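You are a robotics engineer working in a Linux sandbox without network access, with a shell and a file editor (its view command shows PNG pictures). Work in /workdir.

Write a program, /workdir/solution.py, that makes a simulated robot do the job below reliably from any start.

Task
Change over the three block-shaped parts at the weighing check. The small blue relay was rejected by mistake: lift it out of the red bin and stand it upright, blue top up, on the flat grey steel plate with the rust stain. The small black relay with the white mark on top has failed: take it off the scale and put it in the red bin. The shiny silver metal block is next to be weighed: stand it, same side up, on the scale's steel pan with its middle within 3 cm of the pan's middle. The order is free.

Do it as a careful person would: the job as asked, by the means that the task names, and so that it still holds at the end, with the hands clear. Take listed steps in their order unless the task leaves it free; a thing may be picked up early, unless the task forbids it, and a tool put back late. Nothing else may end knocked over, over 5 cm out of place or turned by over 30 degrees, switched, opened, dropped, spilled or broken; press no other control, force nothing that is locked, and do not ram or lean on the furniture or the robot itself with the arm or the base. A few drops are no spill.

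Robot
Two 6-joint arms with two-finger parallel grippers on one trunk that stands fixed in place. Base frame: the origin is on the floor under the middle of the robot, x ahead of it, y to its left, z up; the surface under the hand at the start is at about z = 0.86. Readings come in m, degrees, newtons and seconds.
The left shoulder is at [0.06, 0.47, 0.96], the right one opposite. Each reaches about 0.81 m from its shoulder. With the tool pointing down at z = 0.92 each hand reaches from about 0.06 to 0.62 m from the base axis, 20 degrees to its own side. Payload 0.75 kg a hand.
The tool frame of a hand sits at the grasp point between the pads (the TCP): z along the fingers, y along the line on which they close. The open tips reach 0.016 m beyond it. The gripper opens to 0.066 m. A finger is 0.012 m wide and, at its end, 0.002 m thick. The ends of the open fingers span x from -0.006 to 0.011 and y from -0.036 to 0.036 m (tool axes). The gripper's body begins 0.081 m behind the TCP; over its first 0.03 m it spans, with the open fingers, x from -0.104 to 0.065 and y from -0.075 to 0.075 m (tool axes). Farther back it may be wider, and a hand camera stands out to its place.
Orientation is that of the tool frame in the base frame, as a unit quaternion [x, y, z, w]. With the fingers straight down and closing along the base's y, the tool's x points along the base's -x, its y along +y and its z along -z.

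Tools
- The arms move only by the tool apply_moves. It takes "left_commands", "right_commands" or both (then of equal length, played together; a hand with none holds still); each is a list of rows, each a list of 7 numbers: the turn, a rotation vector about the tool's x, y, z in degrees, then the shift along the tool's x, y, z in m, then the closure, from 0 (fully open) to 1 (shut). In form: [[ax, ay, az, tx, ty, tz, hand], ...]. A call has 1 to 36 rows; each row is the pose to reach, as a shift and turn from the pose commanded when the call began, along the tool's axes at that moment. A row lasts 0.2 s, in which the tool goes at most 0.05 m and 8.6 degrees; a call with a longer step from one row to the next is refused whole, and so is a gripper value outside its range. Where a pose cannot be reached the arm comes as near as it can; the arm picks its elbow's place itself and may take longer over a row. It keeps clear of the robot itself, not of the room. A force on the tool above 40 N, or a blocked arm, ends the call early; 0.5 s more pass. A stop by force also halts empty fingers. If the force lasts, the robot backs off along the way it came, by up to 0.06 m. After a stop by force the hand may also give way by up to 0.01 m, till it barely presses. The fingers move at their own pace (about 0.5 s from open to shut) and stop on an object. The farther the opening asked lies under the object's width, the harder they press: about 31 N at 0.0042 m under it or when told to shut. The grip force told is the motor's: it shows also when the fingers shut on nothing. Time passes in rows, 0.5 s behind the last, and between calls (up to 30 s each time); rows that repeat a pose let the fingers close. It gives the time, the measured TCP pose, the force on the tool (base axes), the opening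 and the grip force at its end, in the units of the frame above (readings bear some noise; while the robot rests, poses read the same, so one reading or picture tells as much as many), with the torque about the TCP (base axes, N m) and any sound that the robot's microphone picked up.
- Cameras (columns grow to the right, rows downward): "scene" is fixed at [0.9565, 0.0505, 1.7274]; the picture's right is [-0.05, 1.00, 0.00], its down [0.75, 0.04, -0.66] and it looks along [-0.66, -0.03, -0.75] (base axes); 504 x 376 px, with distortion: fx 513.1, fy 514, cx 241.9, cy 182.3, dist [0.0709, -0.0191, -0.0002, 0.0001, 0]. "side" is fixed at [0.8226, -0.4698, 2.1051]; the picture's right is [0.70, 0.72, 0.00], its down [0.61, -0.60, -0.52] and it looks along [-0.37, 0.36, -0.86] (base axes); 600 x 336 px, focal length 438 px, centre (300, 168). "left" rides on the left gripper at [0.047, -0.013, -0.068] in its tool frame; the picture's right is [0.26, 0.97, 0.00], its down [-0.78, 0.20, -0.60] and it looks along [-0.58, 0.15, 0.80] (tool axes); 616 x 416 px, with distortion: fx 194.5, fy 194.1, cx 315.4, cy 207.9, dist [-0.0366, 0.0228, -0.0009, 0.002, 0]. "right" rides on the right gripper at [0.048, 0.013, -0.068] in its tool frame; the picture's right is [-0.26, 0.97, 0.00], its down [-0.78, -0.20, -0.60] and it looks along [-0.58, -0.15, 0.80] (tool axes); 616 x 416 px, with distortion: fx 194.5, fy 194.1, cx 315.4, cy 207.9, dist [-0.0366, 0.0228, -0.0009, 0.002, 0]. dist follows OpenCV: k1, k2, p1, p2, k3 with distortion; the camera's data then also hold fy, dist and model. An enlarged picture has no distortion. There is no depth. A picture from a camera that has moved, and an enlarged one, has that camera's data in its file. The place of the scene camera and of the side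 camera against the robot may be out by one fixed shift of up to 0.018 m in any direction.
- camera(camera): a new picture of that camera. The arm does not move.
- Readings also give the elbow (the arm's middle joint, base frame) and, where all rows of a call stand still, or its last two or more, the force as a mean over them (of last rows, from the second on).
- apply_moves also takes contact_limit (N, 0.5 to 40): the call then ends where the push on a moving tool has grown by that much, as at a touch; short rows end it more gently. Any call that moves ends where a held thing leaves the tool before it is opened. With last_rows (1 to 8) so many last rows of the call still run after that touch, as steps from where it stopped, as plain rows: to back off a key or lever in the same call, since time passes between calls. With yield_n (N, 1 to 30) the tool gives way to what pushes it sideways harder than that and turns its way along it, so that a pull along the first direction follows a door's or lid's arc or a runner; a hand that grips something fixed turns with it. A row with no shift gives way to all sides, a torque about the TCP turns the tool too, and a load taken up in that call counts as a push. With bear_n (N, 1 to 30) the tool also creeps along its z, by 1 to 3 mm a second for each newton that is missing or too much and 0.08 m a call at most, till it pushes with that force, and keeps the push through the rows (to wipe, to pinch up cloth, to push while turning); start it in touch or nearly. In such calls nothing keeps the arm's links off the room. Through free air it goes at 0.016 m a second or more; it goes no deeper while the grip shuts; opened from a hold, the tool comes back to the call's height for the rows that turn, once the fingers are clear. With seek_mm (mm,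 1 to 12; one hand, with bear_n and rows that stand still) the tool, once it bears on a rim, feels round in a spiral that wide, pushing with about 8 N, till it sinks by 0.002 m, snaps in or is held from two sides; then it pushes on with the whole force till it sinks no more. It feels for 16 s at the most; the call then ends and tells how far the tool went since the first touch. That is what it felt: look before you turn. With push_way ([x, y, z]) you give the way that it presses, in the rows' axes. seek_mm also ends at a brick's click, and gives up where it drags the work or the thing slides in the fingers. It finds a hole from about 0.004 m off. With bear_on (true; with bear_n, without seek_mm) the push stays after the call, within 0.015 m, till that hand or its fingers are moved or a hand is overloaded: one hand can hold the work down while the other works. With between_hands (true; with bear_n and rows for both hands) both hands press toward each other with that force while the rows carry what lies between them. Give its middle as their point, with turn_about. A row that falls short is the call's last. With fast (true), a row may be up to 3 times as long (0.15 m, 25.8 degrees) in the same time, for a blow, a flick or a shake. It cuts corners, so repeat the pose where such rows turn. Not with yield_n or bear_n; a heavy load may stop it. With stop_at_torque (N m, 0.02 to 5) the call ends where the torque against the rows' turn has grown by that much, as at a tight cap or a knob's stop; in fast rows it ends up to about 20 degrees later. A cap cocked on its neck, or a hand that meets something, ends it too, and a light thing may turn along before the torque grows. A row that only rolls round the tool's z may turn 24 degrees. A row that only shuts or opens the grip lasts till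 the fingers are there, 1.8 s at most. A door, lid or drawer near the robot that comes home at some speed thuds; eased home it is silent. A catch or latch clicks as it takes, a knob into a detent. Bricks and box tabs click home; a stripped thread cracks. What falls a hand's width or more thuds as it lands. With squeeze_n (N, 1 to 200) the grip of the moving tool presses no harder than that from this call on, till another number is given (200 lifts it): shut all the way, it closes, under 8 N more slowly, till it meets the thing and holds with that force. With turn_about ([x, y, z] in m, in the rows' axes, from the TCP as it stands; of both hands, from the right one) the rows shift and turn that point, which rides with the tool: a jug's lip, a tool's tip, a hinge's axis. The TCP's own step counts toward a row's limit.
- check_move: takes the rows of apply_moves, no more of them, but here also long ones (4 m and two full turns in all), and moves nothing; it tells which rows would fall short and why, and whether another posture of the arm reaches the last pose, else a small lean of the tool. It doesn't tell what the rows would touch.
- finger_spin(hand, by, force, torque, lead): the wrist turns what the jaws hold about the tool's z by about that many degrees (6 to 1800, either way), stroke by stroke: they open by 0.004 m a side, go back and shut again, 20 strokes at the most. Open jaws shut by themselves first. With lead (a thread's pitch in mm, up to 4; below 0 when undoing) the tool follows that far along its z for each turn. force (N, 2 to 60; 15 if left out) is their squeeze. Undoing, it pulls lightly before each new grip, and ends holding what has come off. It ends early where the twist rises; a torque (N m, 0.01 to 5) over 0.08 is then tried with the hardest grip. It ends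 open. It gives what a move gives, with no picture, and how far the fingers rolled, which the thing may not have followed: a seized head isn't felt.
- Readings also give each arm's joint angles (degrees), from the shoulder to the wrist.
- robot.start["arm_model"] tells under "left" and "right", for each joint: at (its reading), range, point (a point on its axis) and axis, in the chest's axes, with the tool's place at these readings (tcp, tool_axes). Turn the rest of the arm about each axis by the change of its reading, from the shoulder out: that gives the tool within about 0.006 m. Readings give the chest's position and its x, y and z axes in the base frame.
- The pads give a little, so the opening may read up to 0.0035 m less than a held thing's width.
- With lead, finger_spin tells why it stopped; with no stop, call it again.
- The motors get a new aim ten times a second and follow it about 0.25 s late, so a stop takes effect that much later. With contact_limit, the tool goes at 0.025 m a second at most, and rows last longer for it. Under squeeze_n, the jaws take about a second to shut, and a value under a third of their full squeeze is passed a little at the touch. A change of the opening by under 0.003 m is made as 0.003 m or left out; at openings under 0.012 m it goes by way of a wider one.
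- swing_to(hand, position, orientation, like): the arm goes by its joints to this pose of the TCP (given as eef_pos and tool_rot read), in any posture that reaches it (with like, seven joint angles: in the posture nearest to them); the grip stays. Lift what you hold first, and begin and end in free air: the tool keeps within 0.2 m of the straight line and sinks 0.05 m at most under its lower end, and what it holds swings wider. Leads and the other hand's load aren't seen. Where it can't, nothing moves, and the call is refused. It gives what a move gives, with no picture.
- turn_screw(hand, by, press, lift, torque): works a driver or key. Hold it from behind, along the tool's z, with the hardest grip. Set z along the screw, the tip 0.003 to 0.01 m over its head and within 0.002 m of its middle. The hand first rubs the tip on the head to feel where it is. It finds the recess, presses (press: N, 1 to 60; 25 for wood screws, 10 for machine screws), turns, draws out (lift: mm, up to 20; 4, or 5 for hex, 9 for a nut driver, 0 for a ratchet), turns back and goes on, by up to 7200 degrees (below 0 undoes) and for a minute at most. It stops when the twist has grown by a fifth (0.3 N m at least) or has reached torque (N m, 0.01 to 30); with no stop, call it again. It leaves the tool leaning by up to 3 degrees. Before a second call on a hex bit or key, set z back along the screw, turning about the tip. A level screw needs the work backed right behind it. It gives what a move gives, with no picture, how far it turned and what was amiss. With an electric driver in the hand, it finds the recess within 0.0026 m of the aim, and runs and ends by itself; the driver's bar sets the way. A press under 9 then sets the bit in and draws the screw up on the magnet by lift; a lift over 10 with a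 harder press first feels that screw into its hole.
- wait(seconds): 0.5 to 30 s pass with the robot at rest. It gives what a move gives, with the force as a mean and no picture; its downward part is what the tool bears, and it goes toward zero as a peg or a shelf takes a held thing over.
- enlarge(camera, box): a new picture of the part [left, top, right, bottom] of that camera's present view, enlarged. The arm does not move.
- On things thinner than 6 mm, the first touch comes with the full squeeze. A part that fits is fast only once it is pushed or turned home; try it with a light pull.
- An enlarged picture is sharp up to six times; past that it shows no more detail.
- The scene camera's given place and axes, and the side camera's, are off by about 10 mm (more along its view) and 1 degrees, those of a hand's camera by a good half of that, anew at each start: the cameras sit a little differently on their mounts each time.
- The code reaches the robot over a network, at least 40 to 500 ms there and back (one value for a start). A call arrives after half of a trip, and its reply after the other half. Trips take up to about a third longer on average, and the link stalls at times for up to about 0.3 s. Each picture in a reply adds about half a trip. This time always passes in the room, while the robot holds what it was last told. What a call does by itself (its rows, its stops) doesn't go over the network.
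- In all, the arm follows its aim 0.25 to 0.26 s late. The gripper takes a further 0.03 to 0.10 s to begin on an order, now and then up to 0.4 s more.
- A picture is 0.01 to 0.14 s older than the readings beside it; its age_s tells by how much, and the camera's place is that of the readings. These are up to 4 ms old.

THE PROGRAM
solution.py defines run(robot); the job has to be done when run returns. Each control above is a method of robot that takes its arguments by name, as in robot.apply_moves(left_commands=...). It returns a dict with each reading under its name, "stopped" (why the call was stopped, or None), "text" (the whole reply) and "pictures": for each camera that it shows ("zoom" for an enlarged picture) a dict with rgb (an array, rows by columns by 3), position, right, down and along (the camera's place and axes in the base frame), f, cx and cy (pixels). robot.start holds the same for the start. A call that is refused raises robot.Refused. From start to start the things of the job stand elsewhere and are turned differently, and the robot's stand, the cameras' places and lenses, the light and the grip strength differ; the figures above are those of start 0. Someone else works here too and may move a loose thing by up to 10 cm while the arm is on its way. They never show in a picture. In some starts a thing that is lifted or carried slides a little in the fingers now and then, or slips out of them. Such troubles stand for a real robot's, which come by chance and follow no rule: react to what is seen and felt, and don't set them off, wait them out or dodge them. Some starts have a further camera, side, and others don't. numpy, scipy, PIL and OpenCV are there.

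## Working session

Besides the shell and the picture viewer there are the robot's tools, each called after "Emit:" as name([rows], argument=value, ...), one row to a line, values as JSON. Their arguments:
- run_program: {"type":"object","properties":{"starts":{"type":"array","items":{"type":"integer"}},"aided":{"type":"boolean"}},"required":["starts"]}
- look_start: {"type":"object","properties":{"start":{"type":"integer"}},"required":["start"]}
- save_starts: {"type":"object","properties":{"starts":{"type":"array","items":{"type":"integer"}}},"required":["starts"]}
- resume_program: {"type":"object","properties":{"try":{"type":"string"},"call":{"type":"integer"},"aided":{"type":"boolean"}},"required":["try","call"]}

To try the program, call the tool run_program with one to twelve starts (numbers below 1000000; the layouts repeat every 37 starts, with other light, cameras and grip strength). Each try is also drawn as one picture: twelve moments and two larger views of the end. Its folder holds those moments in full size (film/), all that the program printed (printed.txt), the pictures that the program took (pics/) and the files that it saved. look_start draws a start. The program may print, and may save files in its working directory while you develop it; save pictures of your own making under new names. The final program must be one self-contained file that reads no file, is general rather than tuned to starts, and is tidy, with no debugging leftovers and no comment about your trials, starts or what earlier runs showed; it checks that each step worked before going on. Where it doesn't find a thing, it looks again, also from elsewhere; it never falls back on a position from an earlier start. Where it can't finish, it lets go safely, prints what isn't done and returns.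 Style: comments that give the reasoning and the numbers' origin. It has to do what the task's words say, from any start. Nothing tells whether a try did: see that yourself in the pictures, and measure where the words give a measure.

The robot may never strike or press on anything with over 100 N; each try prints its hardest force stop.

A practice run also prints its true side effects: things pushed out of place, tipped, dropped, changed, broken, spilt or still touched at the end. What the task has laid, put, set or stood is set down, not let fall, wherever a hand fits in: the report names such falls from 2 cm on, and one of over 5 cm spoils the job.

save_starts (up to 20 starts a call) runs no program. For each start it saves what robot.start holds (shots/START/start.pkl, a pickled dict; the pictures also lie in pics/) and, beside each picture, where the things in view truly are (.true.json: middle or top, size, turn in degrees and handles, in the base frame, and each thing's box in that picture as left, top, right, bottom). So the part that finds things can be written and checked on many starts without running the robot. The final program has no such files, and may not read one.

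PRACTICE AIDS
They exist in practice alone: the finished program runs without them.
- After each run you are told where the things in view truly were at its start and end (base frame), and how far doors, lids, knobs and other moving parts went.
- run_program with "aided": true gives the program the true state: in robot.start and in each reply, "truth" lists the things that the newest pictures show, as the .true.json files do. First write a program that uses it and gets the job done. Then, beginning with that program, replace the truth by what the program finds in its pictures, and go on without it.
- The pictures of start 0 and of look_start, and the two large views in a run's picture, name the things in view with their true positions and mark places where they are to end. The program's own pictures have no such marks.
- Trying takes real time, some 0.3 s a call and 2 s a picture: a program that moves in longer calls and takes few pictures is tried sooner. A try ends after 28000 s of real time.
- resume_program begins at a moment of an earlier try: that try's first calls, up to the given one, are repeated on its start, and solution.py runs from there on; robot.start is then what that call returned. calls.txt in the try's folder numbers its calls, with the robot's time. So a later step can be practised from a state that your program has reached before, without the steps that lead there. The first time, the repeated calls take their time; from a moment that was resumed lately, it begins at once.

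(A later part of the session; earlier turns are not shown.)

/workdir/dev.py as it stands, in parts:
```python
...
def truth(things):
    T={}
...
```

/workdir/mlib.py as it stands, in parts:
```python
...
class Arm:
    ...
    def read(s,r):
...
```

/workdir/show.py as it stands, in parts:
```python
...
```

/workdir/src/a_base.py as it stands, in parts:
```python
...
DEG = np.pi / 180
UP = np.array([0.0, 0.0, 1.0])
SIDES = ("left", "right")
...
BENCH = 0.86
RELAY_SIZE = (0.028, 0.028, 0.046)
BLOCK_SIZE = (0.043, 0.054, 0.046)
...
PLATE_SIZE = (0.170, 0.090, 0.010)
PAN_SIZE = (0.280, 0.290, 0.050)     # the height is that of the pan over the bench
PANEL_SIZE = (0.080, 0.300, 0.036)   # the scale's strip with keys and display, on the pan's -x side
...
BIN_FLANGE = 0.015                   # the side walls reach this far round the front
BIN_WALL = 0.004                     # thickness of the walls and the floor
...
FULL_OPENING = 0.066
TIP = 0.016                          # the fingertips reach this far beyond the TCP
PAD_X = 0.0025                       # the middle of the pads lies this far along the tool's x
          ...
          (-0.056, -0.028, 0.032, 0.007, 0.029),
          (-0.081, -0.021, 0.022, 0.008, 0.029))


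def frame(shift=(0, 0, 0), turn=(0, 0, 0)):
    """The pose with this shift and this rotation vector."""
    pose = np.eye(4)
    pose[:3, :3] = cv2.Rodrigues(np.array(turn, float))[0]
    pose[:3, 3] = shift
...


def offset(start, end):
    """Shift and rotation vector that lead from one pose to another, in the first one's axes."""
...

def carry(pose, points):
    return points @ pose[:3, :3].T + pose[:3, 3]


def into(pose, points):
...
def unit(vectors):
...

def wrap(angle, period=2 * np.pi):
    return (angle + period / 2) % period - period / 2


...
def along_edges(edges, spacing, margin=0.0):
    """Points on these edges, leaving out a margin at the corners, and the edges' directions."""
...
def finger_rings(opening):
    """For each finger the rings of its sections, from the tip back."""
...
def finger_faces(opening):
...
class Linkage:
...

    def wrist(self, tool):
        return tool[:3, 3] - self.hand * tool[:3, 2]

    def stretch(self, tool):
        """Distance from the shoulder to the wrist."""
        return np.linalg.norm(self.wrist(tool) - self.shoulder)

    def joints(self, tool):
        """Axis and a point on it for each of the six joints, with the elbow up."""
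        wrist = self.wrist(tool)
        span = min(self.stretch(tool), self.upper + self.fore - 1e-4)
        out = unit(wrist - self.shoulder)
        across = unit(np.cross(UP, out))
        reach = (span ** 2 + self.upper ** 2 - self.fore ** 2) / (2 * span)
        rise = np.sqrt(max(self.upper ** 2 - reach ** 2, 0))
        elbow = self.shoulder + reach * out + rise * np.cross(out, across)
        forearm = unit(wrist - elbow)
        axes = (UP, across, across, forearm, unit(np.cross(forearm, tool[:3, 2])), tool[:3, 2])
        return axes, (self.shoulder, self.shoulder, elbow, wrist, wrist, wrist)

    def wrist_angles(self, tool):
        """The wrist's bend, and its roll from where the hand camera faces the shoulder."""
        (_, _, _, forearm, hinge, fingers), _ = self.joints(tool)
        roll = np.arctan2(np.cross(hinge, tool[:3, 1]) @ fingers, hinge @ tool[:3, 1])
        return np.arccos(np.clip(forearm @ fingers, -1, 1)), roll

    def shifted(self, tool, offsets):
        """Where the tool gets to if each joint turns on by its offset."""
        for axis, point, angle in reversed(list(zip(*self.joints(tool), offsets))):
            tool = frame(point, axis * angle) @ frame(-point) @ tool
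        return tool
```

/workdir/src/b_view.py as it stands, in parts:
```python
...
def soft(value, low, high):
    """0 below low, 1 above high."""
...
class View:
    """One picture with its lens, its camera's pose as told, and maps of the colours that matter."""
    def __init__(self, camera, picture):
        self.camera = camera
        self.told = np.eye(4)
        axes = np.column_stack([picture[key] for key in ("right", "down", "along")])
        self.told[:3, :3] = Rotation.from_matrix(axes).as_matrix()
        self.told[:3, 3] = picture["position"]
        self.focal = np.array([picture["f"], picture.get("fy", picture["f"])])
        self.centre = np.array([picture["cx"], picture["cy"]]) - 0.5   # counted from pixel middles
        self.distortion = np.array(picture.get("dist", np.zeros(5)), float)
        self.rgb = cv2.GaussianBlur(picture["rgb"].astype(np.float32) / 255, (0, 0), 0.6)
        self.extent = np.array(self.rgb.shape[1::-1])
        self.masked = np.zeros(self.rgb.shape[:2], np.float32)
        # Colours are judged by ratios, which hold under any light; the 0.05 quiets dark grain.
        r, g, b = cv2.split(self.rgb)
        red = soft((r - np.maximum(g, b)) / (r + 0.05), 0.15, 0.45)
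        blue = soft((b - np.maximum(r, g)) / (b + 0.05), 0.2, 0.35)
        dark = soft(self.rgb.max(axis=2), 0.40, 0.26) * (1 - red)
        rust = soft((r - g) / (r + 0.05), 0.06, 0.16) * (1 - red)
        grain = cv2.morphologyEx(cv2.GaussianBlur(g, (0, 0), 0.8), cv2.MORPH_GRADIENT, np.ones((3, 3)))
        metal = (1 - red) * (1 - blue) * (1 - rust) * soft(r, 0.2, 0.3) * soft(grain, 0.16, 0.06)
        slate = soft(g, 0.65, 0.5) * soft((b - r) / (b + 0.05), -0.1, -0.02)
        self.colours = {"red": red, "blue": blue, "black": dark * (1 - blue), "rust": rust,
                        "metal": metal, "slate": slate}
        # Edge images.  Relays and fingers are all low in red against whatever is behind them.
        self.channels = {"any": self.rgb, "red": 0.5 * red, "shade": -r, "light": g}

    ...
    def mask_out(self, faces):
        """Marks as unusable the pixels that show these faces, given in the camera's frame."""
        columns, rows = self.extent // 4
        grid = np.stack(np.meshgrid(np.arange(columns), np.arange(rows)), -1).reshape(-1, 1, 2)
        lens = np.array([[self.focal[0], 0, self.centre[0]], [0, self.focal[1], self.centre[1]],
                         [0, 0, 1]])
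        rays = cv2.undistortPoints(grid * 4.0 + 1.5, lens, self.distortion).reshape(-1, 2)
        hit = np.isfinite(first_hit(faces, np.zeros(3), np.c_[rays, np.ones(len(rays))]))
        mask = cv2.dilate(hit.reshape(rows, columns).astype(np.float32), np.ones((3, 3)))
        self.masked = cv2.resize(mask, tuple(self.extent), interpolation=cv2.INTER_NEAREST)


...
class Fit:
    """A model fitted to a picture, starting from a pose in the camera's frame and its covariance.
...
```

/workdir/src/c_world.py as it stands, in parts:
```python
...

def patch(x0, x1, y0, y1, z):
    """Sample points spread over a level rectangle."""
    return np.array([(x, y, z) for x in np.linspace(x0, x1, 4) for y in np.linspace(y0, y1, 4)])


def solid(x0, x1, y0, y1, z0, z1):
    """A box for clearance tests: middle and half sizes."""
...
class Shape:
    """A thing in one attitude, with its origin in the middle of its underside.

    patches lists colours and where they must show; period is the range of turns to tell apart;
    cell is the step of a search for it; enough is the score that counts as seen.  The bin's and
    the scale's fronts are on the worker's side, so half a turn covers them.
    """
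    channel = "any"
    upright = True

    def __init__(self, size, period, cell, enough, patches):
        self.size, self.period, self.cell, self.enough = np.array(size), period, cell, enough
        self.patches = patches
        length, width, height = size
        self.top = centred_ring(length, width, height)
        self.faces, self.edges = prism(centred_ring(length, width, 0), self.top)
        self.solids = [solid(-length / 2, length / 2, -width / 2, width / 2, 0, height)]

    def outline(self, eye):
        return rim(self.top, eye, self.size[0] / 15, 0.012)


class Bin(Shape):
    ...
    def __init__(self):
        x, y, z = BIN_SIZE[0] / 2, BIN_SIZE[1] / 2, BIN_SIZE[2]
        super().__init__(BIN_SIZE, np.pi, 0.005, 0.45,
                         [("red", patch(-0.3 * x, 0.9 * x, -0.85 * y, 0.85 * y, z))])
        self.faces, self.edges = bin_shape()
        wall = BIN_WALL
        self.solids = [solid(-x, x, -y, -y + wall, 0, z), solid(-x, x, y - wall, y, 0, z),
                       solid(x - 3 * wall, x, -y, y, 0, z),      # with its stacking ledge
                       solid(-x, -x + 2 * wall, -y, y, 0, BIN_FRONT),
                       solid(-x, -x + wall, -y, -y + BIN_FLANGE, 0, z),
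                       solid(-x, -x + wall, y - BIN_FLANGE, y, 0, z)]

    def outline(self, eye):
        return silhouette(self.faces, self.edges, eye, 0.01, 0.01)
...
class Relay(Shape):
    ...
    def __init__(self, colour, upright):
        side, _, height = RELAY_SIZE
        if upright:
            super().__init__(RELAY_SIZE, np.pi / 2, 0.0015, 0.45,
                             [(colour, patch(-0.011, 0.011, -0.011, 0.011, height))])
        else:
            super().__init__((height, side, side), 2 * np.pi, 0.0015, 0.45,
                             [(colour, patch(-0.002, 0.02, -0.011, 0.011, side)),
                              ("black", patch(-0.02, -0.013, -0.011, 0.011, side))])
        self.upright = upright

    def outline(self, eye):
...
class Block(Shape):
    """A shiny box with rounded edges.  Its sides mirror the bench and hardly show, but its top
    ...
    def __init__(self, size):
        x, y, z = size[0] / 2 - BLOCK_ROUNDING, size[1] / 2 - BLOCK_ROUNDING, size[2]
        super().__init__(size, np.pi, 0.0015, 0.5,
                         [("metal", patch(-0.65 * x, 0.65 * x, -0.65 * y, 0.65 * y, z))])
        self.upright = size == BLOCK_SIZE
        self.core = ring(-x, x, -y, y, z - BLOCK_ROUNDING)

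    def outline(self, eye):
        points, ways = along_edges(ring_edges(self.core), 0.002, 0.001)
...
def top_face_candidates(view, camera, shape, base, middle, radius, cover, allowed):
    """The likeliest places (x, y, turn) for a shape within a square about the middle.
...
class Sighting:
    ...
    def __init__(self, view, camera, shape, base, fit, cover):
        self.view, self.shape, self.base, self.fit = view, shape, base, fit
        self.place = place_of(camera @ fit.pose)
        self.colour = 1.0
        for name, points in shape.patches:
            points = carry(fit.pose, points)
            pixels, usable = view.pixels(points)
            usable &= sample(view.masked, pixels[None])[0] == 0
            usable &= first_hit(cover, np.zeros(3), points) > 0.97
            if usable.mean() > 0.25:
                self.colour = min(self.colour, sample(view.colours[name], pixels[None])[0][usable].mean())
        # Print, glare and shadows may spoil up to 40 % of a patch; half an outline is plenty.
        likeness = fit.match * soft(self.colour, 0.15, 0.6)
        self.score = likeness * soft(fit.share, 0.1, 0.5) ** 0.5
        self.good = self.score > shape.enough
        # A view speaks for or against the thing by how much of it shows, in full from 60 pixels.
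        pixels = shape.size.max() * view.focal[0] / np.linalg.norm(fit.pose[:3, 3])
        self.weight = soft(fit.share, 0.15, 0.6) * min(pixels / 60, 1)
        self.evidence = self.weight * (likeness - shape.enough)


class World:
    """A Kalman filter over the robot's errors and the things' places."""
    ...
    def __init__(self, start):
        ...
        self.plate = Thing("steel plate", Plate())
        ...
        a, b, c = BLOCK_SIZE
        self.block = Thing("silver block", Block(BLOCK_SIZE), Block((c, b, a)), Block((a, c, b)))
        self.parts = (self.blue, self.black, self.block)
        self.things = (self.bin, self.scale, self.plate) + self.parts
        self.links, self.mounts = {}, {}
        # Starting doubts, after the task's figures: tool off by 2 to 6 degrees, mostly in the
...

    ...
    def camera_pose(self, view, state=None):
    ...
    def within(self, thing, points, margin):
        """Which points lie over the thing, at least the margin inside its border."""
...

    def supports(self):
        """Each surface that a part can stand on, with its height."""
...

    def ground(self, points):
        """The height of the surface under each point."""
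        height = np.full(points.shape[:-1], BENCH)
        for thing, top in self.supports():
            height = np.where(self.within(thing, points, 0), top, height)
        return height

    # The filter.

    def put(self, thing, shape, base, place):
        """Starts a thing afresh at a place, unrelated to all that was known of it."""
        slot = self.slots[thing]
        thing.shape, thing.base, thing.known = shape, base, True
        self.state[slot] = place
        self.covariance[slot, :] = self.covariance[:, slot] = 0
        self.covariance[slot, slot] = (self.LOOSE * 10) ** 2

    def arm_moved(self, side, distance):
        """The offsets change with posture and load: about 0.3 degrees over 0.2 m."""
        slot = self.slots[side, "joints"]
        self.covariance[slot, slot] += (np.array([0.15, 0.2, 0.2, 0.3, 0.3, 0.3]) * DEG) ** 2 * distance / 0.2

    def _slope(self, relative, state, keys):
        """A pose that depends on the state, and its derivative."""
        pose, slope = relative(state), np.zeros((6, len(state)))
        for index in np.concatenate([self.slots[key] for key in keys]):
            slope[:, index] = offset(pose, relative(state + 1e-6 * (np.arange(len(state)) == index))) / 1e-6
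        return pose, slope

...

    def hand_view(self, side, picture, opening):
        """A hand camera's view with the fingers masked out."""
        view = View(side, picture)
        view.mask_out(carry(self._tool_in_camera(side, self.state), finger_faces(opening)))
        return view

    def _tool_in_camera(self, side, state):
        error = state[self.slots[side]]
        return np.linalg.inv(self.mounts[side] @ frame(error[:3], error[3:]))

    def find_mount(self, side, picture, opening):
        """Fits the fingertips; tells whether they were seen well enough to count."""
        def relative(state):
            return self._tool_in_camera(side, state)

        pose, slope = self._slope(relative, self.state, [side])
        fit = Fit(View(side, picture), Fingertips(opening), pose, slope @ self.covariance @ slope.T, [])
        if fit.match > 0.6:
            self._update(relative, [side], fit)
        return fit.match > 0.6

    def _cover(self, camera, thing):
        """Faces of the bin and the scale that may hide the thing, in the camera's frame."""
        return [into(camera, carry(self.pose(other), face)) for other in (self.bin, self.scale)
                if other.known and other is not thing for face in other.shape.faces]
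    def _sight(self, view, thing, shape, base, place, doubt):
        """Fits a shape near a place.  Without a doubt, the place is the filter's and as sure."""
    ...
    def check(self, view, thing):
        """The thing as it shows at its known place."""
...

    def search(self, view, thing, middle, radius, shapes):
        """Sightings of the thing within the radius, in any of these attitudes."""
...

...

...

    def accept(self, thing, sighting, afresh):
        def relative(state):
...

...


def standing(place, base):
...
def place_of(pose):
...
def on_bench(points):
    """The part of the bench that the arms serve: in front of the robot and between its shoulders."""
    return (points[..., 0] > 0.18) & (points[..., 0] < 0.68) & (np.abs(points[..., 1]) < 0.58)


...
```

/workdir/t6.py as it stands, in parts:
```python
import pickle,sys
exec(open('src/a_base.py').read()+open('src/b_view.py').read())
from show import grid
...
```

View /workdir/v/a.png

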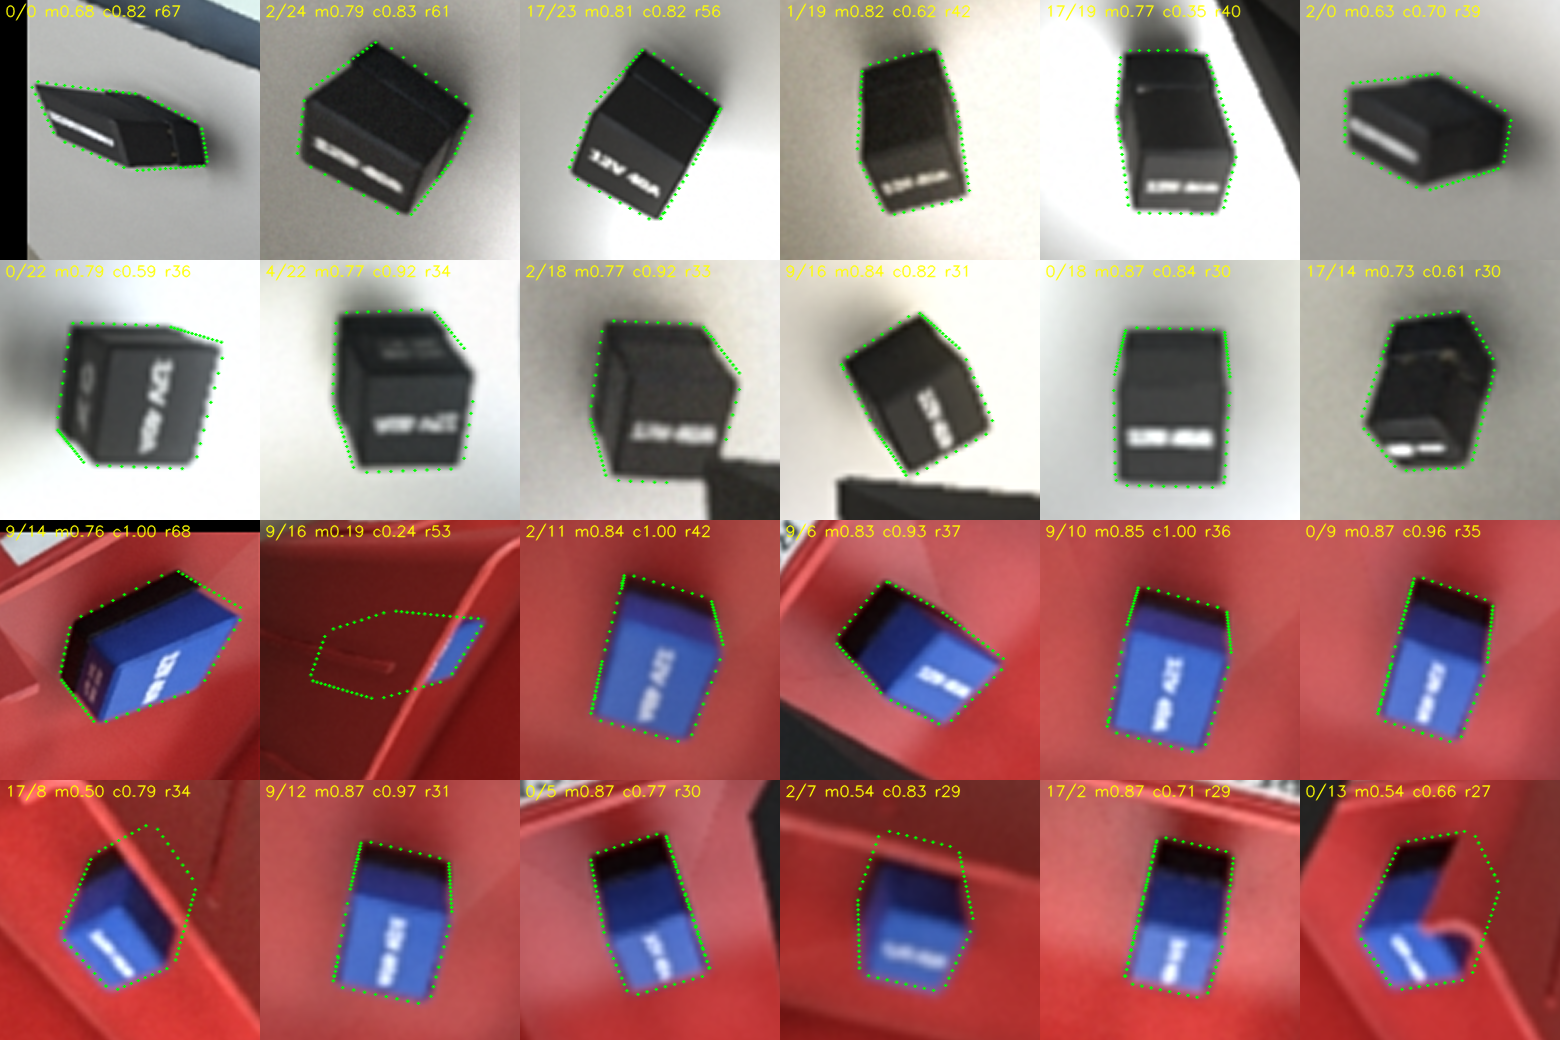

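```bash
cd /workdir && python3 - <<'E'
from dev import *
for st in range(20):
    S=pickle.load(open(f'shots/{st}/start.pkl','rb'))
    if st==0: print(S['arm_model']['left']['range'],S['arm_model']['right']['range'])
    th=sum([json.load(open(f'shots/{st}/pics/000_{c}.true.json'))['things'] for c in S['pictures']],[]);T=truth(th)
    print(st,np.array(S['chest position']).round(3),*['%s %.3f,%.3f/%.0f'%(k[:3],*T[k][:2],T[k][2]/DEG) for k in('scale','plate','black','block')],np.array(S['left_eef_pos']).round(2),np.array(S['right_eef_pos']).round(2))
print({t['name'] for t in th})
E
```

```text
[[-175.0, 175.0], [-104.0, 70.0], [0.0, 0.0], [2.0, 178.0], [-175.0, 175.0], [-105.0, 126.0], [-175.0, 175.0]] [[-175.0, 175.0], [-104.0, 70.0], [0.0, 0.0], [2.0, 178.0], [-175.0, 175.0], [-105.0, 126.0], [-175.0, 175.0]]
0 [-0.    0.    0.96] sca 0.445,-0.160/0 pla 0.262,0.349/-89 bla 0.361,-0.171/-13 blo 0.293,0.035/-72 [0.3  0.18 1.17] [ 0.28 -0.09  1.17]
1 [ 0.   -0.    0.96] sca 0.445,-0.210/0 pla 0.352,0.286/-110 bla 0.406,-0.226/2 blo 0.288,0.059/-53 [0.25 0.14 1.17] [ 0.27 -0.1   1.17]
2 [-0.    0.    0.96] sca 0.445,-0.160/0 pla 0.305,0.296/-172 bla 0.370,-0.115/-20 blo 0.291,0.073/-92 [0.25 0.14 1.17] [ 0.3  -0.47  1.16]
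3 [0.   0.   0.96] sca 0.445,-0.260/0 pla 0.302,0.173/86 bla 0.373,-0.246/-49 blo 0.330,-0.029/-164 [0.3  0.47 1.17] [ 0.26 -0.14  1.17]
4 [ 0.   -0.    0.96] sca 0.445,-0.110/0 pla 0.295,0.352/89 bla 0.387,-0.067/-105 blo 0.239,0.180/167 [0.28 0.21 1.17] [ 0.3  -0.47  1.16]
5 [0.   0.   0.96] sca 0.445,-0.110/0 pla 0.286,0.332/79 bla 0.349,-0.219/136 blo 0.286,0.152/-118 [0.27 0.23 1.17] [ 0.3  -0.47  1.16]
6 [-0.    0.    0.96] sca 0.445,-0.160/0 pla 0.302,0.340/-28 bla 0.340,-0.210/-171 blo 0.248,0.089/65 [0.3  0.19 1.17] [ 0.28 -0.09  1.17]
7 [0.   0.   0.96] sca 0.445,-0.160/0 pla 0.284,0.314/6 bla 0.326,-0.169/-133 blo 0.310,0.112/-18 [0.28 0.21 1.17] [ 0.3  -0.47  1.16]
8 [0.   0.   0.96] sca 0.445,-0.160/0 pla 0.327,0.303/15 bla 0.380,-0.220/-49 blo 0.246,0.103/45 [0.25 0.14 1.17] [ 0.3  -0.47  1.16]
9 [-0.    0.    0.96] sca 0.445,-0.160/0 pla 0.299,0.314/5 bla 0.402,-0.069/-73 blo 0.320,0.124/-169 [0.28 0.22 1.17] [ 0.3  -0.47  1.16]
10 [-0.    0.    0.96] sca 0.445,-0.160/0 pla 0.325,0.290/2 bla 0.409,-0.169/-37 blo 0.264,0.113/-75 [0.3  0.19 1.17] [ 0.3  -0.47  1.16]
11 [-0.   -0.    0.96] sca 0.445,-0.160/0 pla 0.334,0.344/137 bla 0.376,-0.222/-129 blo 0.322,0.162/-136 [0.28 0.21 1.17] [ 0.28 -0.09  1.17]
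12 [-0.    0.    0.96] sca 0.495,-0.110/0 pla 0.343,0.414/-24 bla 0.368,-0.035/-81 blo 0.377,0.274/164 [0.3  0.29 1.17] [ 0.3  -0.47  1.16]
13 [ 0.   -0.    0.96] sca 0.445,-0.160/0 pla 0.276,0.285/75 bla 0.412,-0.117/110 blo 0.275,0.070/-41 [0.28 0.21 1.17] [ 0.3  -0.47  1.16]
14 [-0.    0.    0.96] sca 0.445,-0.110/0 pla 0.297,0.349/96 bla 0.331,-0.189/-72 blo 0.312,0.132/70 [0.3  0.19 1.17] [ 0.3  -0.47  1.16]
15 [-0.    0.    0.96] sca 0.495,-0.110/0 pla 0.323,0.308/82 bla 0.420,-0.214/129 blo 0.300,0.120/-94 [0.27 0.22 1.17] [ 0.3  -0.47  1.16]
16 [-0.   -0.    0.96] sca 0.445,-0.160/0 pla 0.302,0.329/-172 bla 0.326,-0.092/136 blo 0.310,0.106/66 [0.3  0.18 1.17] [ 0.3  -0.47  1.16]
17 [-0.   -0.    0.96] sca 0.445,-0.110/0 pla 0.328,0.380/-91 bla 0.432,-0.081/-13 blo 0.331,0.088/9 [0.28 0.22 1.17] [ 0.3  -0.47  1.16]
18 [-0.   -0.    0.96] sca 0.445,-0.110/0 pla 0.281,0.388/108 bla 0.335,-0.154/-39 blo 0.264,0.132/46 [0.29 0.2  1.17] [ 0.3  -0.47  1.16]
19 [ 0.   -0.    0.96] sca 0.445,-0.210/0 pla 0.363,0.316/-151 bla 0.391,-0.155/17 blo 0.372,-0.013/91 [0.26 0.12 1.17] [ 0.3  -0.47  1.16]
{'bare steel backing plate', 'parts scale', 'red reject bin', 'skirted relay', 'billet alloy block', 'scale tare key', 'scale power key', 'parts scale pan'}
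```

```bash
cd /workdir && python3 - <<'E'
s=open('src/a_base.py').read()
s=s.replace("RELAY_SIZE = (0.028, 0.028, 0.046)","RELAY_SIZE = (0.027, 0.027, 0.046)")
s=s.replace('''          (-0.081, -0.021, 0.022, 0.008, 0.029))
''','''          (-0.081, -0.021, 0.022, 0.008, 0.029))
# The rest of the hand as profiles (x, z), each with its half width in y.
HAND = ((0.076, ((-0.031, -0.107), (-0.021, -0.081), (0, -0.081), (0.021, -0.081), (0.031, -0.107))),
        (0.025, ((0.04, -0.077), (0.065, -0.077), (0.065, -0.097))),                       # camera
        (0.026, ((-0.04, -0.091), (-0.06, -0.12), (-0.105, -0.10), (-0.118, -0.13))),      # bracket
        (0.035, ((0.035, -0.107), (0.04, -0.23), (-0.04, -0.23), (-0.035, -0.107))))       # wrist
''')
s=s.replace('''def carry(pose, points):
    return points @ pose[:3, :3].T + pose[:3, 3]
''','''def carry(pose, points):
    """Points given in a frame, in the frame's parent; for a stack of poses, a stack of sets."""
    return points @ np.swapaxes(pose[..., :3, :3], -1, -2) + pose[..., None, :3, 3]
''')
s=s.replace('''def wrap(angle''','''def dot(a, b):
    return (a * b).sum(axis=-1)


def wrap(angle''')
a=s.index('    def wrist(self, tool):');b=s.index('    def shifted(self')
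s=s[:a]+'''    def wrist(self, tool):
        return tool[..., :3, 3] - self.hand * tool[..., :3, 2]

    def stretch(self, tool):
        """Distance from the shoulder to the wrist."""
        return np.linalg.norm(self.wrist(tool) - self.shoulder, axis=-1)

    def joints(self, tool):
        """Axis and a point on it for each of the six joints, with the elbow up."""
        wrist, fingers = self.wrist(tool), tool[..., :3, 2]
        span = np.minimum(self.stretch(tool), self.upper + self.fore - 1e-4)[..., None]
        out = unit(wrist - self.shoulder)
        across = unit(np.cross(UP, out))
        reach = (span ** 2 + self.upper ** 2 - self.fore ** 2) / (2 * span)
        rise = np.sqrt(np.maximum(self.upper ** 2 - reach ** 2, 0))
        elbow = self.shoulder + reach * out + rise * np.cross(out, across)
        forearm = unit(wrist - elbow)
        axes = (UP, across, across, forearm, unit(np.cross(forearm, fingers)), fingers)
        return axes, (self.shoulder, self.shoulder, elbow, wrist, wrist, wrist)

    def wrist_angles(self, tool):
        """The wrist's bend, and its roll from where the hand camera faces the shoulder."""
        (_, _, _, forearm, hinge, fingers), _ = self.joints(tool)
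        closing = tool[..., :3, 1]
        roll = np.arctan2(dot(np.cross(hinge, closing), fingers), dot(hinge, closing))
        return np.arccos(np.clip(dot(forearm, fingers), -1, 1)), roll

'''+s[b:]
open('src/a_base.py','w').write(s)

s=open('src/c_world.py').read()
a=s.index('    def supports(self):');b=s.index('    # The filter.')
s=s[:a]+'''    def ground(self, points):
        """The height of the surface under each point."""
        height = np.full(points.shape[:-1], BENCH)
        for thing in self.fixtures:
            for middle, half in thing.shape.decks * thing.known:
                over = (np.abs(into(self.pose(thing), points) - middle)[..., :2] < half[:2]).all(-1)
                height = np.where(over, np.maximum(height, BENCH + middle[2] + half[2]), height)
        return height

    def clearance(self, points, without=None, grace=0.0):
        """How near each set of points (sets by points by 3) comes to the bench and the things.

        Points with a grace are meant to come close to what the part stands on, and count as that
        much higher over bench, plate and scale.
        """
        raised = points + np.multiply.outer(grace, UP)
        nearest = raised[..., 2].min(axis=-1) - BENCH
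        for thing in self.things:
            if thing.known and thing is not without:
                local = into(self.pose(thing), raised if thing in (self.plate, self.scale) else points)
                x, y, z = np.moveaxis(local, -1, 0).astype(np.float32)
                for middle, half in thing.shape.solids:
                    gap = sum(np.maximum(np.abs(along - m) - h, 0) ** 2
                              for along, m, h in zip((x, y, z), middle.tolist(), half.tolist()))
                    nearest = np.minimum(nearest, np.sqrt(gap.min(axis=-1)))
        return nearest

'''+s[b:]
s=s.replace("""        self.parts = (self.blue, self.black, self.block)
        self.things = (self.bin, self.scale, self.plate) + self.parts
""","""        self.fixtures = (self.bin, self.scale, self.plate)
        self.parts = (self.blue, self.black, self.block)
        self.things = self.fixtures + self.parts
        self.blue.base, self.black.base = BIN_FLOOR, PAN_TOP       # where the task says they are
""")
s=s.replace("""        self.solids = [solid(-length / 2, length / 2, -width / 2, width / 2, 0, height)]
""","""        self.solids = [solid(-length / 2, length / 2, -width / 2, width / 2, 0, height)]
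        self.decks = self.solids                                   # what a part can stand on
""")
s=s.replace("""                       solid(-x, -x + wall, y - BIN_FLANGE, y, 0, z)]
""","""                       solid(-x, -x + wall, y - BIN_FLANGE, y, 0, z)]
        self.decks = [solid(-x, x, -y, y, 0, wall)]
""")
a=s.index('    def hand_view(');b=s.index('    def _tool_in_camera')
s=s[:a]+'''    def hand_view(self, side, picture, opening):
        """A hand camera's view with the fingers masked out."""
        view = View(side, picture)
        self.mask_out(view, finger_faces(opening))
        return view

    def mask_out(self, view, faces):
        """Masks out faces given in the tool's frame."""
        view.mask_out(carry(self._tool_in_camera(view.camera, self.state), faces))

    def find_in_hand(self, view, shape, grip):
        """The tool's pose in the frame of the part that it holds, or None if that doesn't show.

        Between two flat pads the part can only slide in their plane and turn about their normal.
        """
        tool = self._tool_in_camera(view.camera, self.state)
        freedom = np.array([0.005, 0.001, 0.005, 1.5 * DEG, 8 * DEG, 1.5 * DEG])
        slope = np.array([offset(np.eye(4), grip @ frame(step[:3], step[3:]) @ np.linalg.inv(grip))
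                          for step in 1e-4 * np.diag(freedom)]).T / 1e-4
        fit = Fit(view, shape, tool @ np.linalg.inv(grip), slope @ slope.T, [])
        self.dbg=fit
        return np.linalg.inv(fit.pose) @ tool if fit.match > 0.45 else None

'''+s[b:]
a=s.index('    def search(');b=s.index('    def accept(')
s=s[:a]+'''    def search(self, view, thing, middle, radius, fallen):
        """Sightings within the radius; a fallen part may lie on any side and on anything."""
        camera, sightings = self.camera_pose(view), []
        cover = self._cover(camera, thing)
        options = itertools.product(thing.shapes, LEVELS) if fallen else [(thing.shape, thing.base)]
        for shape, base in options:
            def allowed(points):
                if thing in self.fixtures:
                    return on_bench(points)
                free = on_bench(points) & (np.abs(self.ground(points) - base) < 1e-4)
                for other in self.parts:
                    if other.known and other is not thing:
                        free &= ~self.within(other, points, 0)
                return free

            doubt = np.array([4 * shape.cell, 4 * shape.cell, 8 * DEG])
            for place in top_face_candidates(view, camera, shape, base, middle, radius, cover, allowed):
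                sightings.append(self._sight(view, thing, shape, base, place, doubt))
        return [sighting for sighting in sightings if sighting.good]

    def locate(self, thing, views, middle, radius, fallen=False):
        """Finds the thing anew, at the place that the views together speak for most."""
        found = [sighting for view in views for sighting in self.search(view, thing, middle, radius, fallen)]
        found = sorted(found, key=lambda sighting: -sighting.evidence)[:8]
        trials = [[first] + [self._sight(view, thing, first.shape, first.base, first.place, self.LOOSE)
                             for view in views if view is not first.view] for first in found]
        best = max(trials, key=lambda trial: sum(s.evidence for s in trial), default=[])
        self.dbg=[(round(sum(s.evidence for s in t),2),t[0].place[:2].round(2)) for t in trials]
        thing.known = sum(s.evidence for s in best) > 0
        for sighting in best if thing.known else []:
            if sighting.good:
                self.accept(thing, sighting, afresh=sighting is best[0])
        return thing.known

    def refresh(self, thing, view):
        """Looks for a known thing at its place and round it; tells whether it was seen."""
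        sighting, before = self.check(view, thing), self.place(thing).copy()
        if sighting.weight < 0.1:
            return False
        if sighting.likeness < sighting.shape.enough + 0.2:
            # Someone may have moved it, by 0.1 m at most.
            for rival in self.search(view, thing, before, 0.11, False):
                if rival.score > sighting.score + 0.1:
                    sighting = rival
        if sighting.good:
            change = sighting.place - before
            moved = np.hypot(*change[:2]) > (0.006 if thing in self.parts else 0.015)
            moved |= abs(wrap(change[2], thing.shape.period)) > 6 * DEG
            self.accept(thing, sighting, afresh=moved)
        return sighting.good

'''+s[b:]
s=s.replace("        likeness = fit.match","        self.likeness = fit.match").replace("self.score = likeness *","self.score = self.likeness *").replace("(likeness - shape.enough)","(self.likeness - shape.enough)")
s=s.replace('''def patch(x0''','''BIN_FLOOR, PLATE_TOP, PAN_TOP = BENCH + BIN_WALL, BENCH + PLATE_SIZE[2], BENCH + PAN_SIZE[2]
LEVELS = (BENCH, BIN_FLOOR, PLATE_TOP, BENCH + PANEL_SIZE[2], PAN_TOP)


def patch(x0''',1)
s=s.replace('''    return (points[..., 0] > 0.18)''','''    return (points[..., 0] > 0.18)''')
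open('src/c_world.py','w').write(s)
s=open('src/b_view.py').read()
s=s.replace("soft(self.rgb.max(axis=2), 0.40, 0.26)","soft(self.rgb.max(axis=2), 0.50, 0.34)")
s=s.replace("        self.masked = cv2.resize(mask, tuple(self.extent), interpolation=cv2.INTER_NEAREST)","        self.masked += cv2.resize(mask, tuple(self.extent), interpolation=cv2.INTER_NEAREST)")
open('src/b_view.py','w').write(s)
E
cat > src/d_plan.py <<'E'


# ---------------------------------------------------------------------------------- planning

REACH = 0.59              # shoulder to wrist; the arm is straight at 0.606
TRAVEL = BENCH + 0.18     # at this height the fingertips pass 37 mm over the bin's rim
TIGHTEST = 0.004          # no pose is used that comes nearer to anything
FINGERS_DOWN = np.diag([-1.0, 1.0, -1.0])


def tool_poses(attitudes):
    """Tool poses from rows of x, y, z, the lean as a level rotation vector, and the turn."""
    attitudes = np.atleast_2d(attitudes)
    lean = Rotation.from_rotvec(np.c_[attitudes[:, 3:5], np.zeros(len(attitudes))])
    tools = np.tile(np.eye(4), (len(attitudes), 1, 1))
    tools[:, :3, :3] = (lean * Rotation.from_rotvec(attitudes[:, 5:] * UP)).as_matrix() @ FINGERS_DOWN
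    tools[:, :3, 3] = attitudes[:, :3]
    return tools


def attitude(link, tool):
    """The reverse of tool_poses, with the turn counted so that the wrist never rolls over its stop."""
    lean = unit(np.cross(-UP, tool[:3, 2])) * np.arccos(np.clip(-tool[2, 2], -1, 1))
    ahead = -(frame(turn=-lean) @ tool)[:3, 0]
    out = link.wrist(tool) - link.shoulder
    bearing = np.arctan2(out[1], out[0])
    return np.r_[tool[:3, 3], lean[:2], bearing + wrap(np.arctan2(ahead[1], ahead[0]) - bearing)]


def within_reach(link, tool):
    """The pose, leaned about its TCP toward the shoulder as far as the reach demands."""
    axis = unit(np.cross(tool[:3, 3] - link.shoulder, UP))
    for angle in np.arange(0, 50) * DEG:
        leaned = frame(tool[:3, 3], axis * angle) @ frame(-tool[:3, 3]) @ tool
        if link.stretch(leaned) <= REACH:
            break
    return leaned


def line(link, start, end, step=0.02):
    """Poses on the way from one pose to another, a step or 6 degrees apart, without the first."""
    a, b = attitude(link, start), attitude(link, end)
    count = int(max(np.linalg.norm(b[:3] - a[:3]) / step, np.linalg.norm(b[3:] - a[3:]) / (6 * DEG))) + 1
    return [within_reach(link, tool) for tool in tool_poses(np.linspace(a, b, count + 1)[1:])]


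def lifted(tool, height):
    return frame(height * UP) @ tool


def opening_for(width):
    """14 mm a side, twice what the arm strays on its way down, or all that the gripper has."""
    return min(width + 0.028, FULL_OPENING)


def hand_points(opening):
    """Points on the hand's edges, so close that no wall of the bin fits between, and their grace."""
    fingers = [edge for rings in finger_rings(opening) for a, b in zip(rings, rings[1:]) for edge in zip(a, b)]
    body = []
    for half, profile in HAND:
        ends = [np.array([(x, y, z) for x, z in profile]) for y in (-half, half)]
        body += list(zip(*ends)) + [edge for end in ends for edge in zip(end, end[1:])]
    points = np.vstack([along_edges(fingers, 0.02)[0], along_edges(body, 0.009)[0]])
    points = np.unique(points.round(4), axis=0)
    return points, np.where(points[:, 2] > -0.03, 0.016, 0.0)


def loaded_points(opening, shape, grip):
    """Points of a hand and of the part that it holds, in the tool's frame, and their grace."""
    points, grace = hand_points(opening)
    part = into(grip, along_edges(shape.edges, 0.012)[0])
    return np.vstack([points, part]), np.r_[grace, np.full(len(part), 0.025)]


def grip_width(shape, grip):
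    return np.abs(grip[:3, 1]).round() @ shape.size


def grips(shape):
    """Tool poses in a part's frame with the pads flat on two opposite sides, and what each costs."""
    poses, costs = [], []
    for quarter, tilt in itertools.product(range(4), np.arange(-50, 51, 10) * DEG):
        axes = frame(turn=quarter * np.pi / 2 * UP)[:3, :3] @ FINGERS_DOWN @ frame(turn=(0, tilt, 0))[:3, :3]
        # Just over the middle, so that the part hangs steady, with the tips 7 mm off the ground.
        height = max(shape.size[2] / 2 + 0.004, TIP * np.cos(tilt) + 0.005 * abs(np.sin(tilt)) + 0.007)
        length = shape.size[quarter % 2]
        shifts = [(0, 0, 0.0)] + [(0, 0.007, 0.8)] * (shape.size[2] > 0.04)
        shifts += [(-0.009, 0, 1.2), (0.009, 0, 1.2)] * (length > 0.04)
        for along, up, cost in shifts:
            pose = np.eye(4)
            pose[:3, :3] = axes
            pose[:3, 3] = (height + up) * UP - PAD_X * axes[:, 0] + along * np.cross(axes[:, 1], UP)
            poses.append(pose)
            # The block's long way leaves the open fingers only 6 mm a side.
            costs.append(cost + 4.0 * (grip_width(shape, pose) > 0.05))
    return np.array(poses), np.array(costs)


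class Destination:
    """Where to set a part down: its frame's pose there, and how it will then stand."""

    def __init__(self, pose, shape, stand, rest):
        self.pose, self.shape, self.stand, self.rest = pose, shape, stand, rest


class Planner:
    """Chooses arm, grip and destination.  Costs are bare numbers: 1 is a slight awkwardness."""

    STOPOVER = 3.0        # what it costs to set a part down on the way and take it up again
    DEAD_END = 100.0      # a stopover with no known way on is still better than nothing

    def __init__(self, world):
        self.world = world

    def cost(self, side, part, tools, opening):
        """How awkward each tool pose is for this arm; inf if out of reach or too tight."""
        link, shape = self.world.links[side], tools.shape[:-2]
        tools = tools.reshape(-1, 4, 4)
        stretch, (bend, roll) = link.stretch(tools), link.wrist_angles(tools)
        lean = np.arccos(np.clip(-tools[:, 2, 2], -1, 1))
        # The wrist's stops are at 126 degrees of bend and 175 of roll.
        possible = (stretch < REACH - 0.002) & (bend < 118 * DEG) & (np.abs(roll) < 155 * DEG) & (lean < 53 * DEG)
        points, grace = hand_points(opening)
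        gap = np.zeros(len(tools))
        for batch in np.array_split(np.flatnonzero(possible), possible.sum() // 500 + 1):
            gap[batch] = self.world.clearance(carry(tools[batch], points), part, grace)
        cost = (1.5 * soft(stretch, 0.54, REACH) ** 2 + soft(np.abs(roll), 80 * DEG, 155 * DEG) ** 2
                + (lean / (35 * DEG)) ** 2 + 12 * soft(gap, 0.025, TIGHTEST) ** 3)
        return np.where(gap > TIGHTEST, cost, np.inf).reshape(shape)

    def grip_costs(self, side, part, shape, poses, tried):
        """The cost of each of these grips on the part at each of these poses."""
        widths = np.array([grip_width(shape, grip) for grip in tried])
        costs = np.empty((len(poses), len(tried)))
        for width in np.unique(widths):
            tools = poses[:, None] @ tried[None, widths == width]
            costs[:, widths == width] = self.cost(side, part, tools, opening_for(width))
        return costs

    def _free(self, part, spot, base):
        """Whether a part has level ground there and 25 mm of room, however it is turned."""
        radius = np.linalg.norm(part.shape.size[:2]) / 2
        circle = np.array([(np.cos(a), np.sin(a), 0) for a in np.arange(0, 2 * np.pi, np.pi / 8)])
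        spot = np.array([spot[0], spot[1], base])
        level = np.abs(self.world.ground(spot + (radius + 0.008) * circle) - base).max() < 1e-4
        return level and self.world.clearance(spot + radius * circle + 0.002 * UP, part, 0.025) > 0.02

    def _destinations(self, part, shape, spots, stand_up, step):
        """The part on each free spot (x, y, base, cost) in every turn, as it lies or stood up."""
        after = part.shapes[0] if stand_up else shape
        tipping = frame(after.size[2] / 2 * UP, shape.righting * stand_up) @ frame(-shape.size[2] / 2 * UP)
        stands = [(standing((x, y, turn), base), cost) for x, y, base, cost in spots
                  if self._free(part, (x, y), base) for turn in np.arange(0, 2 * np.pi, step)]
        return [Destination(stand @ tipping, after, stand, cost) for stand, cost in stands]

    def goals(self, part, shape):
        """Where the task wants the part; the middle of its place is best."""
        world = self.world
        if part is world.blue:
            holder, base = world.plate, PLATE_TOP
            spots = [(x, 0, abs(x) / 0.04) for x in (-0.04, -0.02, 0, 0.02, 0.04)]
        elif part is world.black:
            holder, base = world.bin, BIN_FLOOR
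            spots = [(x, y, abs(x + 0.03) / 0.1 + abs(y) / 0.04)
                     for x in (-0.07, -0.05, -0.03, 0, 0.03) for y in (-0.02, -0.01, 0, 0.01)]
        else:
            holder, base = world.scale, PAN_TOP
            spots = [(0, 0, 0), (-0.007, -0.007, 1.5)]
        spots = [(*carry(world.pose(holder), np.array([[x, y, 0]]))[0, :2], base, cost) for x, y, cost in spots]
        # The black relay may go into the bin as it lies.
        return self._destinations(part, shape, spots, not shape.upright and part is not world.black, 15 * DEG)

    def stopovers(self, part, shape):
        """Free spots in the reach of both arms, each with the cost of the way on from there."""
        world = self.world
        # The bench surely reaches as far toward the robot as the scale that stands on it.
        front = carry(world.pose(world.scale), np.array([[-PAN_SIZE[0] / 2 - PANEL_SIZE[0], 0, 0]]))[0, 0]
        spots = []
        for x, y in itertools.product(front + np.arange(0.04, 0.15, 0.025), np.arange(-0.12, 0.19, 0.03)):
            base = float(world.ground(np.array([x, y, 0])))
            if abs(base - BENCH) < 1e-4 or abs(base - PAN_TOP) < 1e-4:
                spots.append((x, y, base, self.STOPOVER + 0.5 * (base > BENCH)))
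        found = []
        for stand_up in {False, not shape.upright}:
            stops = self._destinations(part, shape, spots, stand_up, 30 * DEG)
            if stops:
                onward = self._onward(part, stops[0].shape, np.array([stop.stand for stop in stops]))
                for stop, cost in zip(stops, np.minimum(onward, self.DEAD_END)):
                    stop.rest += cost
                found += stops
        return found

    def _best_of(self, side, part, shape, destinations, tried):
        """For each grip, the least cost of getting the part to one of the destinations, and which."""
        if not destinations or not len(tried):
            return np.full(len(tried), np.inf), np.zeros(len(tried), int)
        costs = self.grip_costs(side, part, shape, np.array([d.pose for d in destinations]), tried)
        costs += np.array([d.rest for d in destinations])[:, None]
        return costs.min(axis=0), costs.argmin(axis=0)

    def _onward(self, part, shape, stands):
        """The cost of taking the part from each of these poses straight to its goal."""
        best, goals = np.full(len(stands), np.inf), self.goals(part, shape)
        tried, own = grips(shape)
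        tried = tried[own == 0]
        for side in SIDES:
            rest = self._best_of(side, part, shape, goals, tried)[0]
            useful = np.argsort(rest)[:min(np.isfinite(rest).sum(), 16)]
            if len(useful):
                costs = self.grip_costs(side, part, shape, stands, tried[useful]) + rest[useful]
                best = np.minimum(best, costs.min(axis=1))
        return best

    def pick(self, part):
        """The best arm and grip to take the part up with, or None."""
        shape, (tried, own) = part.shape, grips(part.shape)
        costs = {side: own + self.grip_costs(side, part, shape, self.world.pose(part)[None], tried)[0]
                 for side in SIDES}
        cheapest = min(cost.min() for cost in costs.values())
        best, choice = np.inf, None
        for destinations in (self.goals, self.stopovers):
            if best < cheapest + self.STOPOVER + 2:
                break
            destinations = destinations(part, shape)
            for side, cost in costs.items():
                useful = np.argsort(cost)[:min(np.isfinite(cost).sum(), 30)]
                total = cost[useful] + self._best_of(side, part, shape, destinations, tried[useful])[0]
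                if len(useful) and total.min() < best:
                    best, choice = total.min(), (side, tried[useful[total.argmin()]])
        self.dbg=best
        return choice

    def release(self, side, part, grip):
        """The best destination for a part that is held with this grip, or None."""
        best, choice = np.inf, None
        for destinations in (self.goals, self.stopovers):
            if best < self.STOPOVER + 2:
                break
            destinations = destinations(part, part.shape)
            (cost,), (index,) = self._best_of(side, part, part.shape, destinations, grip[None])
            if cost < best:
                best, choice = cost, destinations[index]
        return choice

    def crossing(self, side, start, end, part, points):
        """The lowest level way between two poses that keeps 25 mm clear; a slip then does least harm."""
        link = self.world.links[side]
        for height in np.arange(max(start[2, 3], end[2, 3]) + 0.02, TRAVEL + 0.05, 0.01):
            first = lifted(start, height - start[2, 3])
            way = [within_reach(link, first)] + line(link, first, lifted(end, height - end[2, 3]), 0.015)
            if self.world.clearance(carry(np.array(way), points), part).min() > 0.025:
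                break
        return way
E
python3 - <<'E'
s=open('/workdir/src/c_world.py').read()
s=s.replace('''    channel = "any"
    upright = True
''','''    channel = "any"
    upright = True
    righting = np.zeros(3)                  # the turn that stands a lying part up again
''')
s=s.replace('''                              ("black", patch(-0.02, -0.013, -0.011, 0.011, side))])
''','''                              ("black", patch(-0.02, -0.013, -0.011, 0.011, side))])
            self.righting = np.array([0, -np.pi / 2, 0])
''')
s=s.replace('''        self.upright = size == BLOCK_SIZE
''','''        self.upright = size == BLOCK_SIZE
        if not self.upright:
            self.righting = np.array([0, -np.pi / 2, 0])
''')
s=s.replace("Block((c, b, a)), Block((a, c, b)))","Block((c, b, a)), Block((c, a, b)))")
open('/workdir/src/c_world.py','w').write(s)
E
cat > t13.py <<'E'
from dev import *
def desc(W,side,tool):
    a=attitude(W.links[side],tool);return '%s yaw%4.0f st%.3f'%(side[0],a[5]/DEG,W.links[side].stretch(tool))
for st in map(int,sys.argv[1:]):
    S=pickle.load(open(f'shots/{st}/start.pkl','rb'))
    T=truth(sum([json.load(open(f'shots/{st}/pics/000_{c}.true.json'))['things'] for c in S['pictures']],[]))
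    W=World(S);P=Planner(W)
    for n in T: th=getattr(W,n);W.put(th,th.shape,th.base,T[n])
    for n in('blue','black','block'):
        th=getattr(W,n);out=[];t0=time.time()
        for leg in range(3):
            c=P.pick(th)
            if c is None: out.append('NONE');break
            side,g=c;op=opening_for(grip_width(th.shape,g));pts,gr=hand_points(op);t=W.pose(th)@g
            d=P.release(side,th,g);t2=d.pose@g
            out.append('[%.1f w%.0f t%3.0f h%.0f %s c%.0f -> %.2f,%.2f %s c%.0f]'%(P.dbg,grip_width(th.shape,g)*1000,np.arcsin(g[2,0])/DEG,g[2,3]*1000,desc(W,side,t),1000*W.clearance(carry(t,pts),th,gr),*d.pose[:2,3],desc(W,side,t2)[2:],1000*W.clearance(carry(t2,pts),th,gr)))
            W.put(th,d.shape,d.stand[2,3],place_of(d.stand))
            if d.rest<3: break
        print(st,n[:3],*out,'%.0fs'%(time.time()-t0),flush=True)
E
export OMP_NUM_THREADS=1 OPENBLAS_NUM_THREADS=1; python3 t13.py 0 3 4 11 > v/o1 2>&1 & python3 t13.py 12 15 17 19 > v/o2 2>&1; wait; cat v/o1 v/o2 | tr -s ' '
```

```text
Traceback (most recent call last):
 File "/workdir/t13.py", line 12, in <module>
 c=P.pick(th)
 File "<string>", line 1109, in pick
 File "<string>", line 980, in grips
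TypeError: can't multiply sequence by non-int of type 'numpy.bool'
Traceback (most recent call last):
 File "/workdir/t13.py", line 12, in <module>
 c=P.pick(th)
 File "<string>", line 1109, in pick
 File "<string>", line 980, in grips
TypeError: can't multiply sequence by non-int of type 'numpy.bool'
```

```bash
cd /workdir && wc -l src/*; grep -n "^class \|    def " src/c_world.py | awk '{print $1,$2,$3}' | tr '\n' ';' | cut -c1-2500
```

```text
  201 src/a_base.py
  186 src/b_view.py
  506 src/c_world.py
  253 src/d_plan.py
 1146 total
20:class Fingertips: ;24: def __init__(self,;27: def outline(self,;33:class Shape: ;44: def __init__(self,;53: def outline(self,;57:class Bin(Shape): ;60: def __init__(self):;73: def outline(self,;77:class Scale(Shape): ;80: def __init__(self):;89:class Plate(Shape): ;90: def __init__(self):;98:class Relay(Shape): ;102: def __init__(self,;114: def outline(self,;118:class Block(Shape): ;123: def __init__(self,;132: def outline(self,;139:class Thing: ;142: def __init__(self,;179: def mean_at(image,;208:class Sighting: ;211: def __init__(self,;232:class World: ;238: def __init__(self,;268: def true_tool(self,;272: def reading_for(self,;279: def camera_pose(self,;287: def place(self,;290: def pose(self,;293: def within(self,;297: def ground(self,;306: def clearance(self,;326: def put(self,;334: def arm_moved(self,;339: def _slope(self,;346: def _camera_keys(self,;349: def _update(self,;363: def hand_view(self,;369: def mask_out(self,;373: def find_in_hand(self,;386: def _tool_in_camera(self,;390: def find_mount(self,;392: def relative(state):;401: def _cover(self,;406: def _sight(self,;408: def relative(state):;424: def check(self,;429: def search(self,;435: def allowed(points):;449: def locate(self,;463: def refresh(self,;480: def accept(self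,;481: def relative(state):;
```

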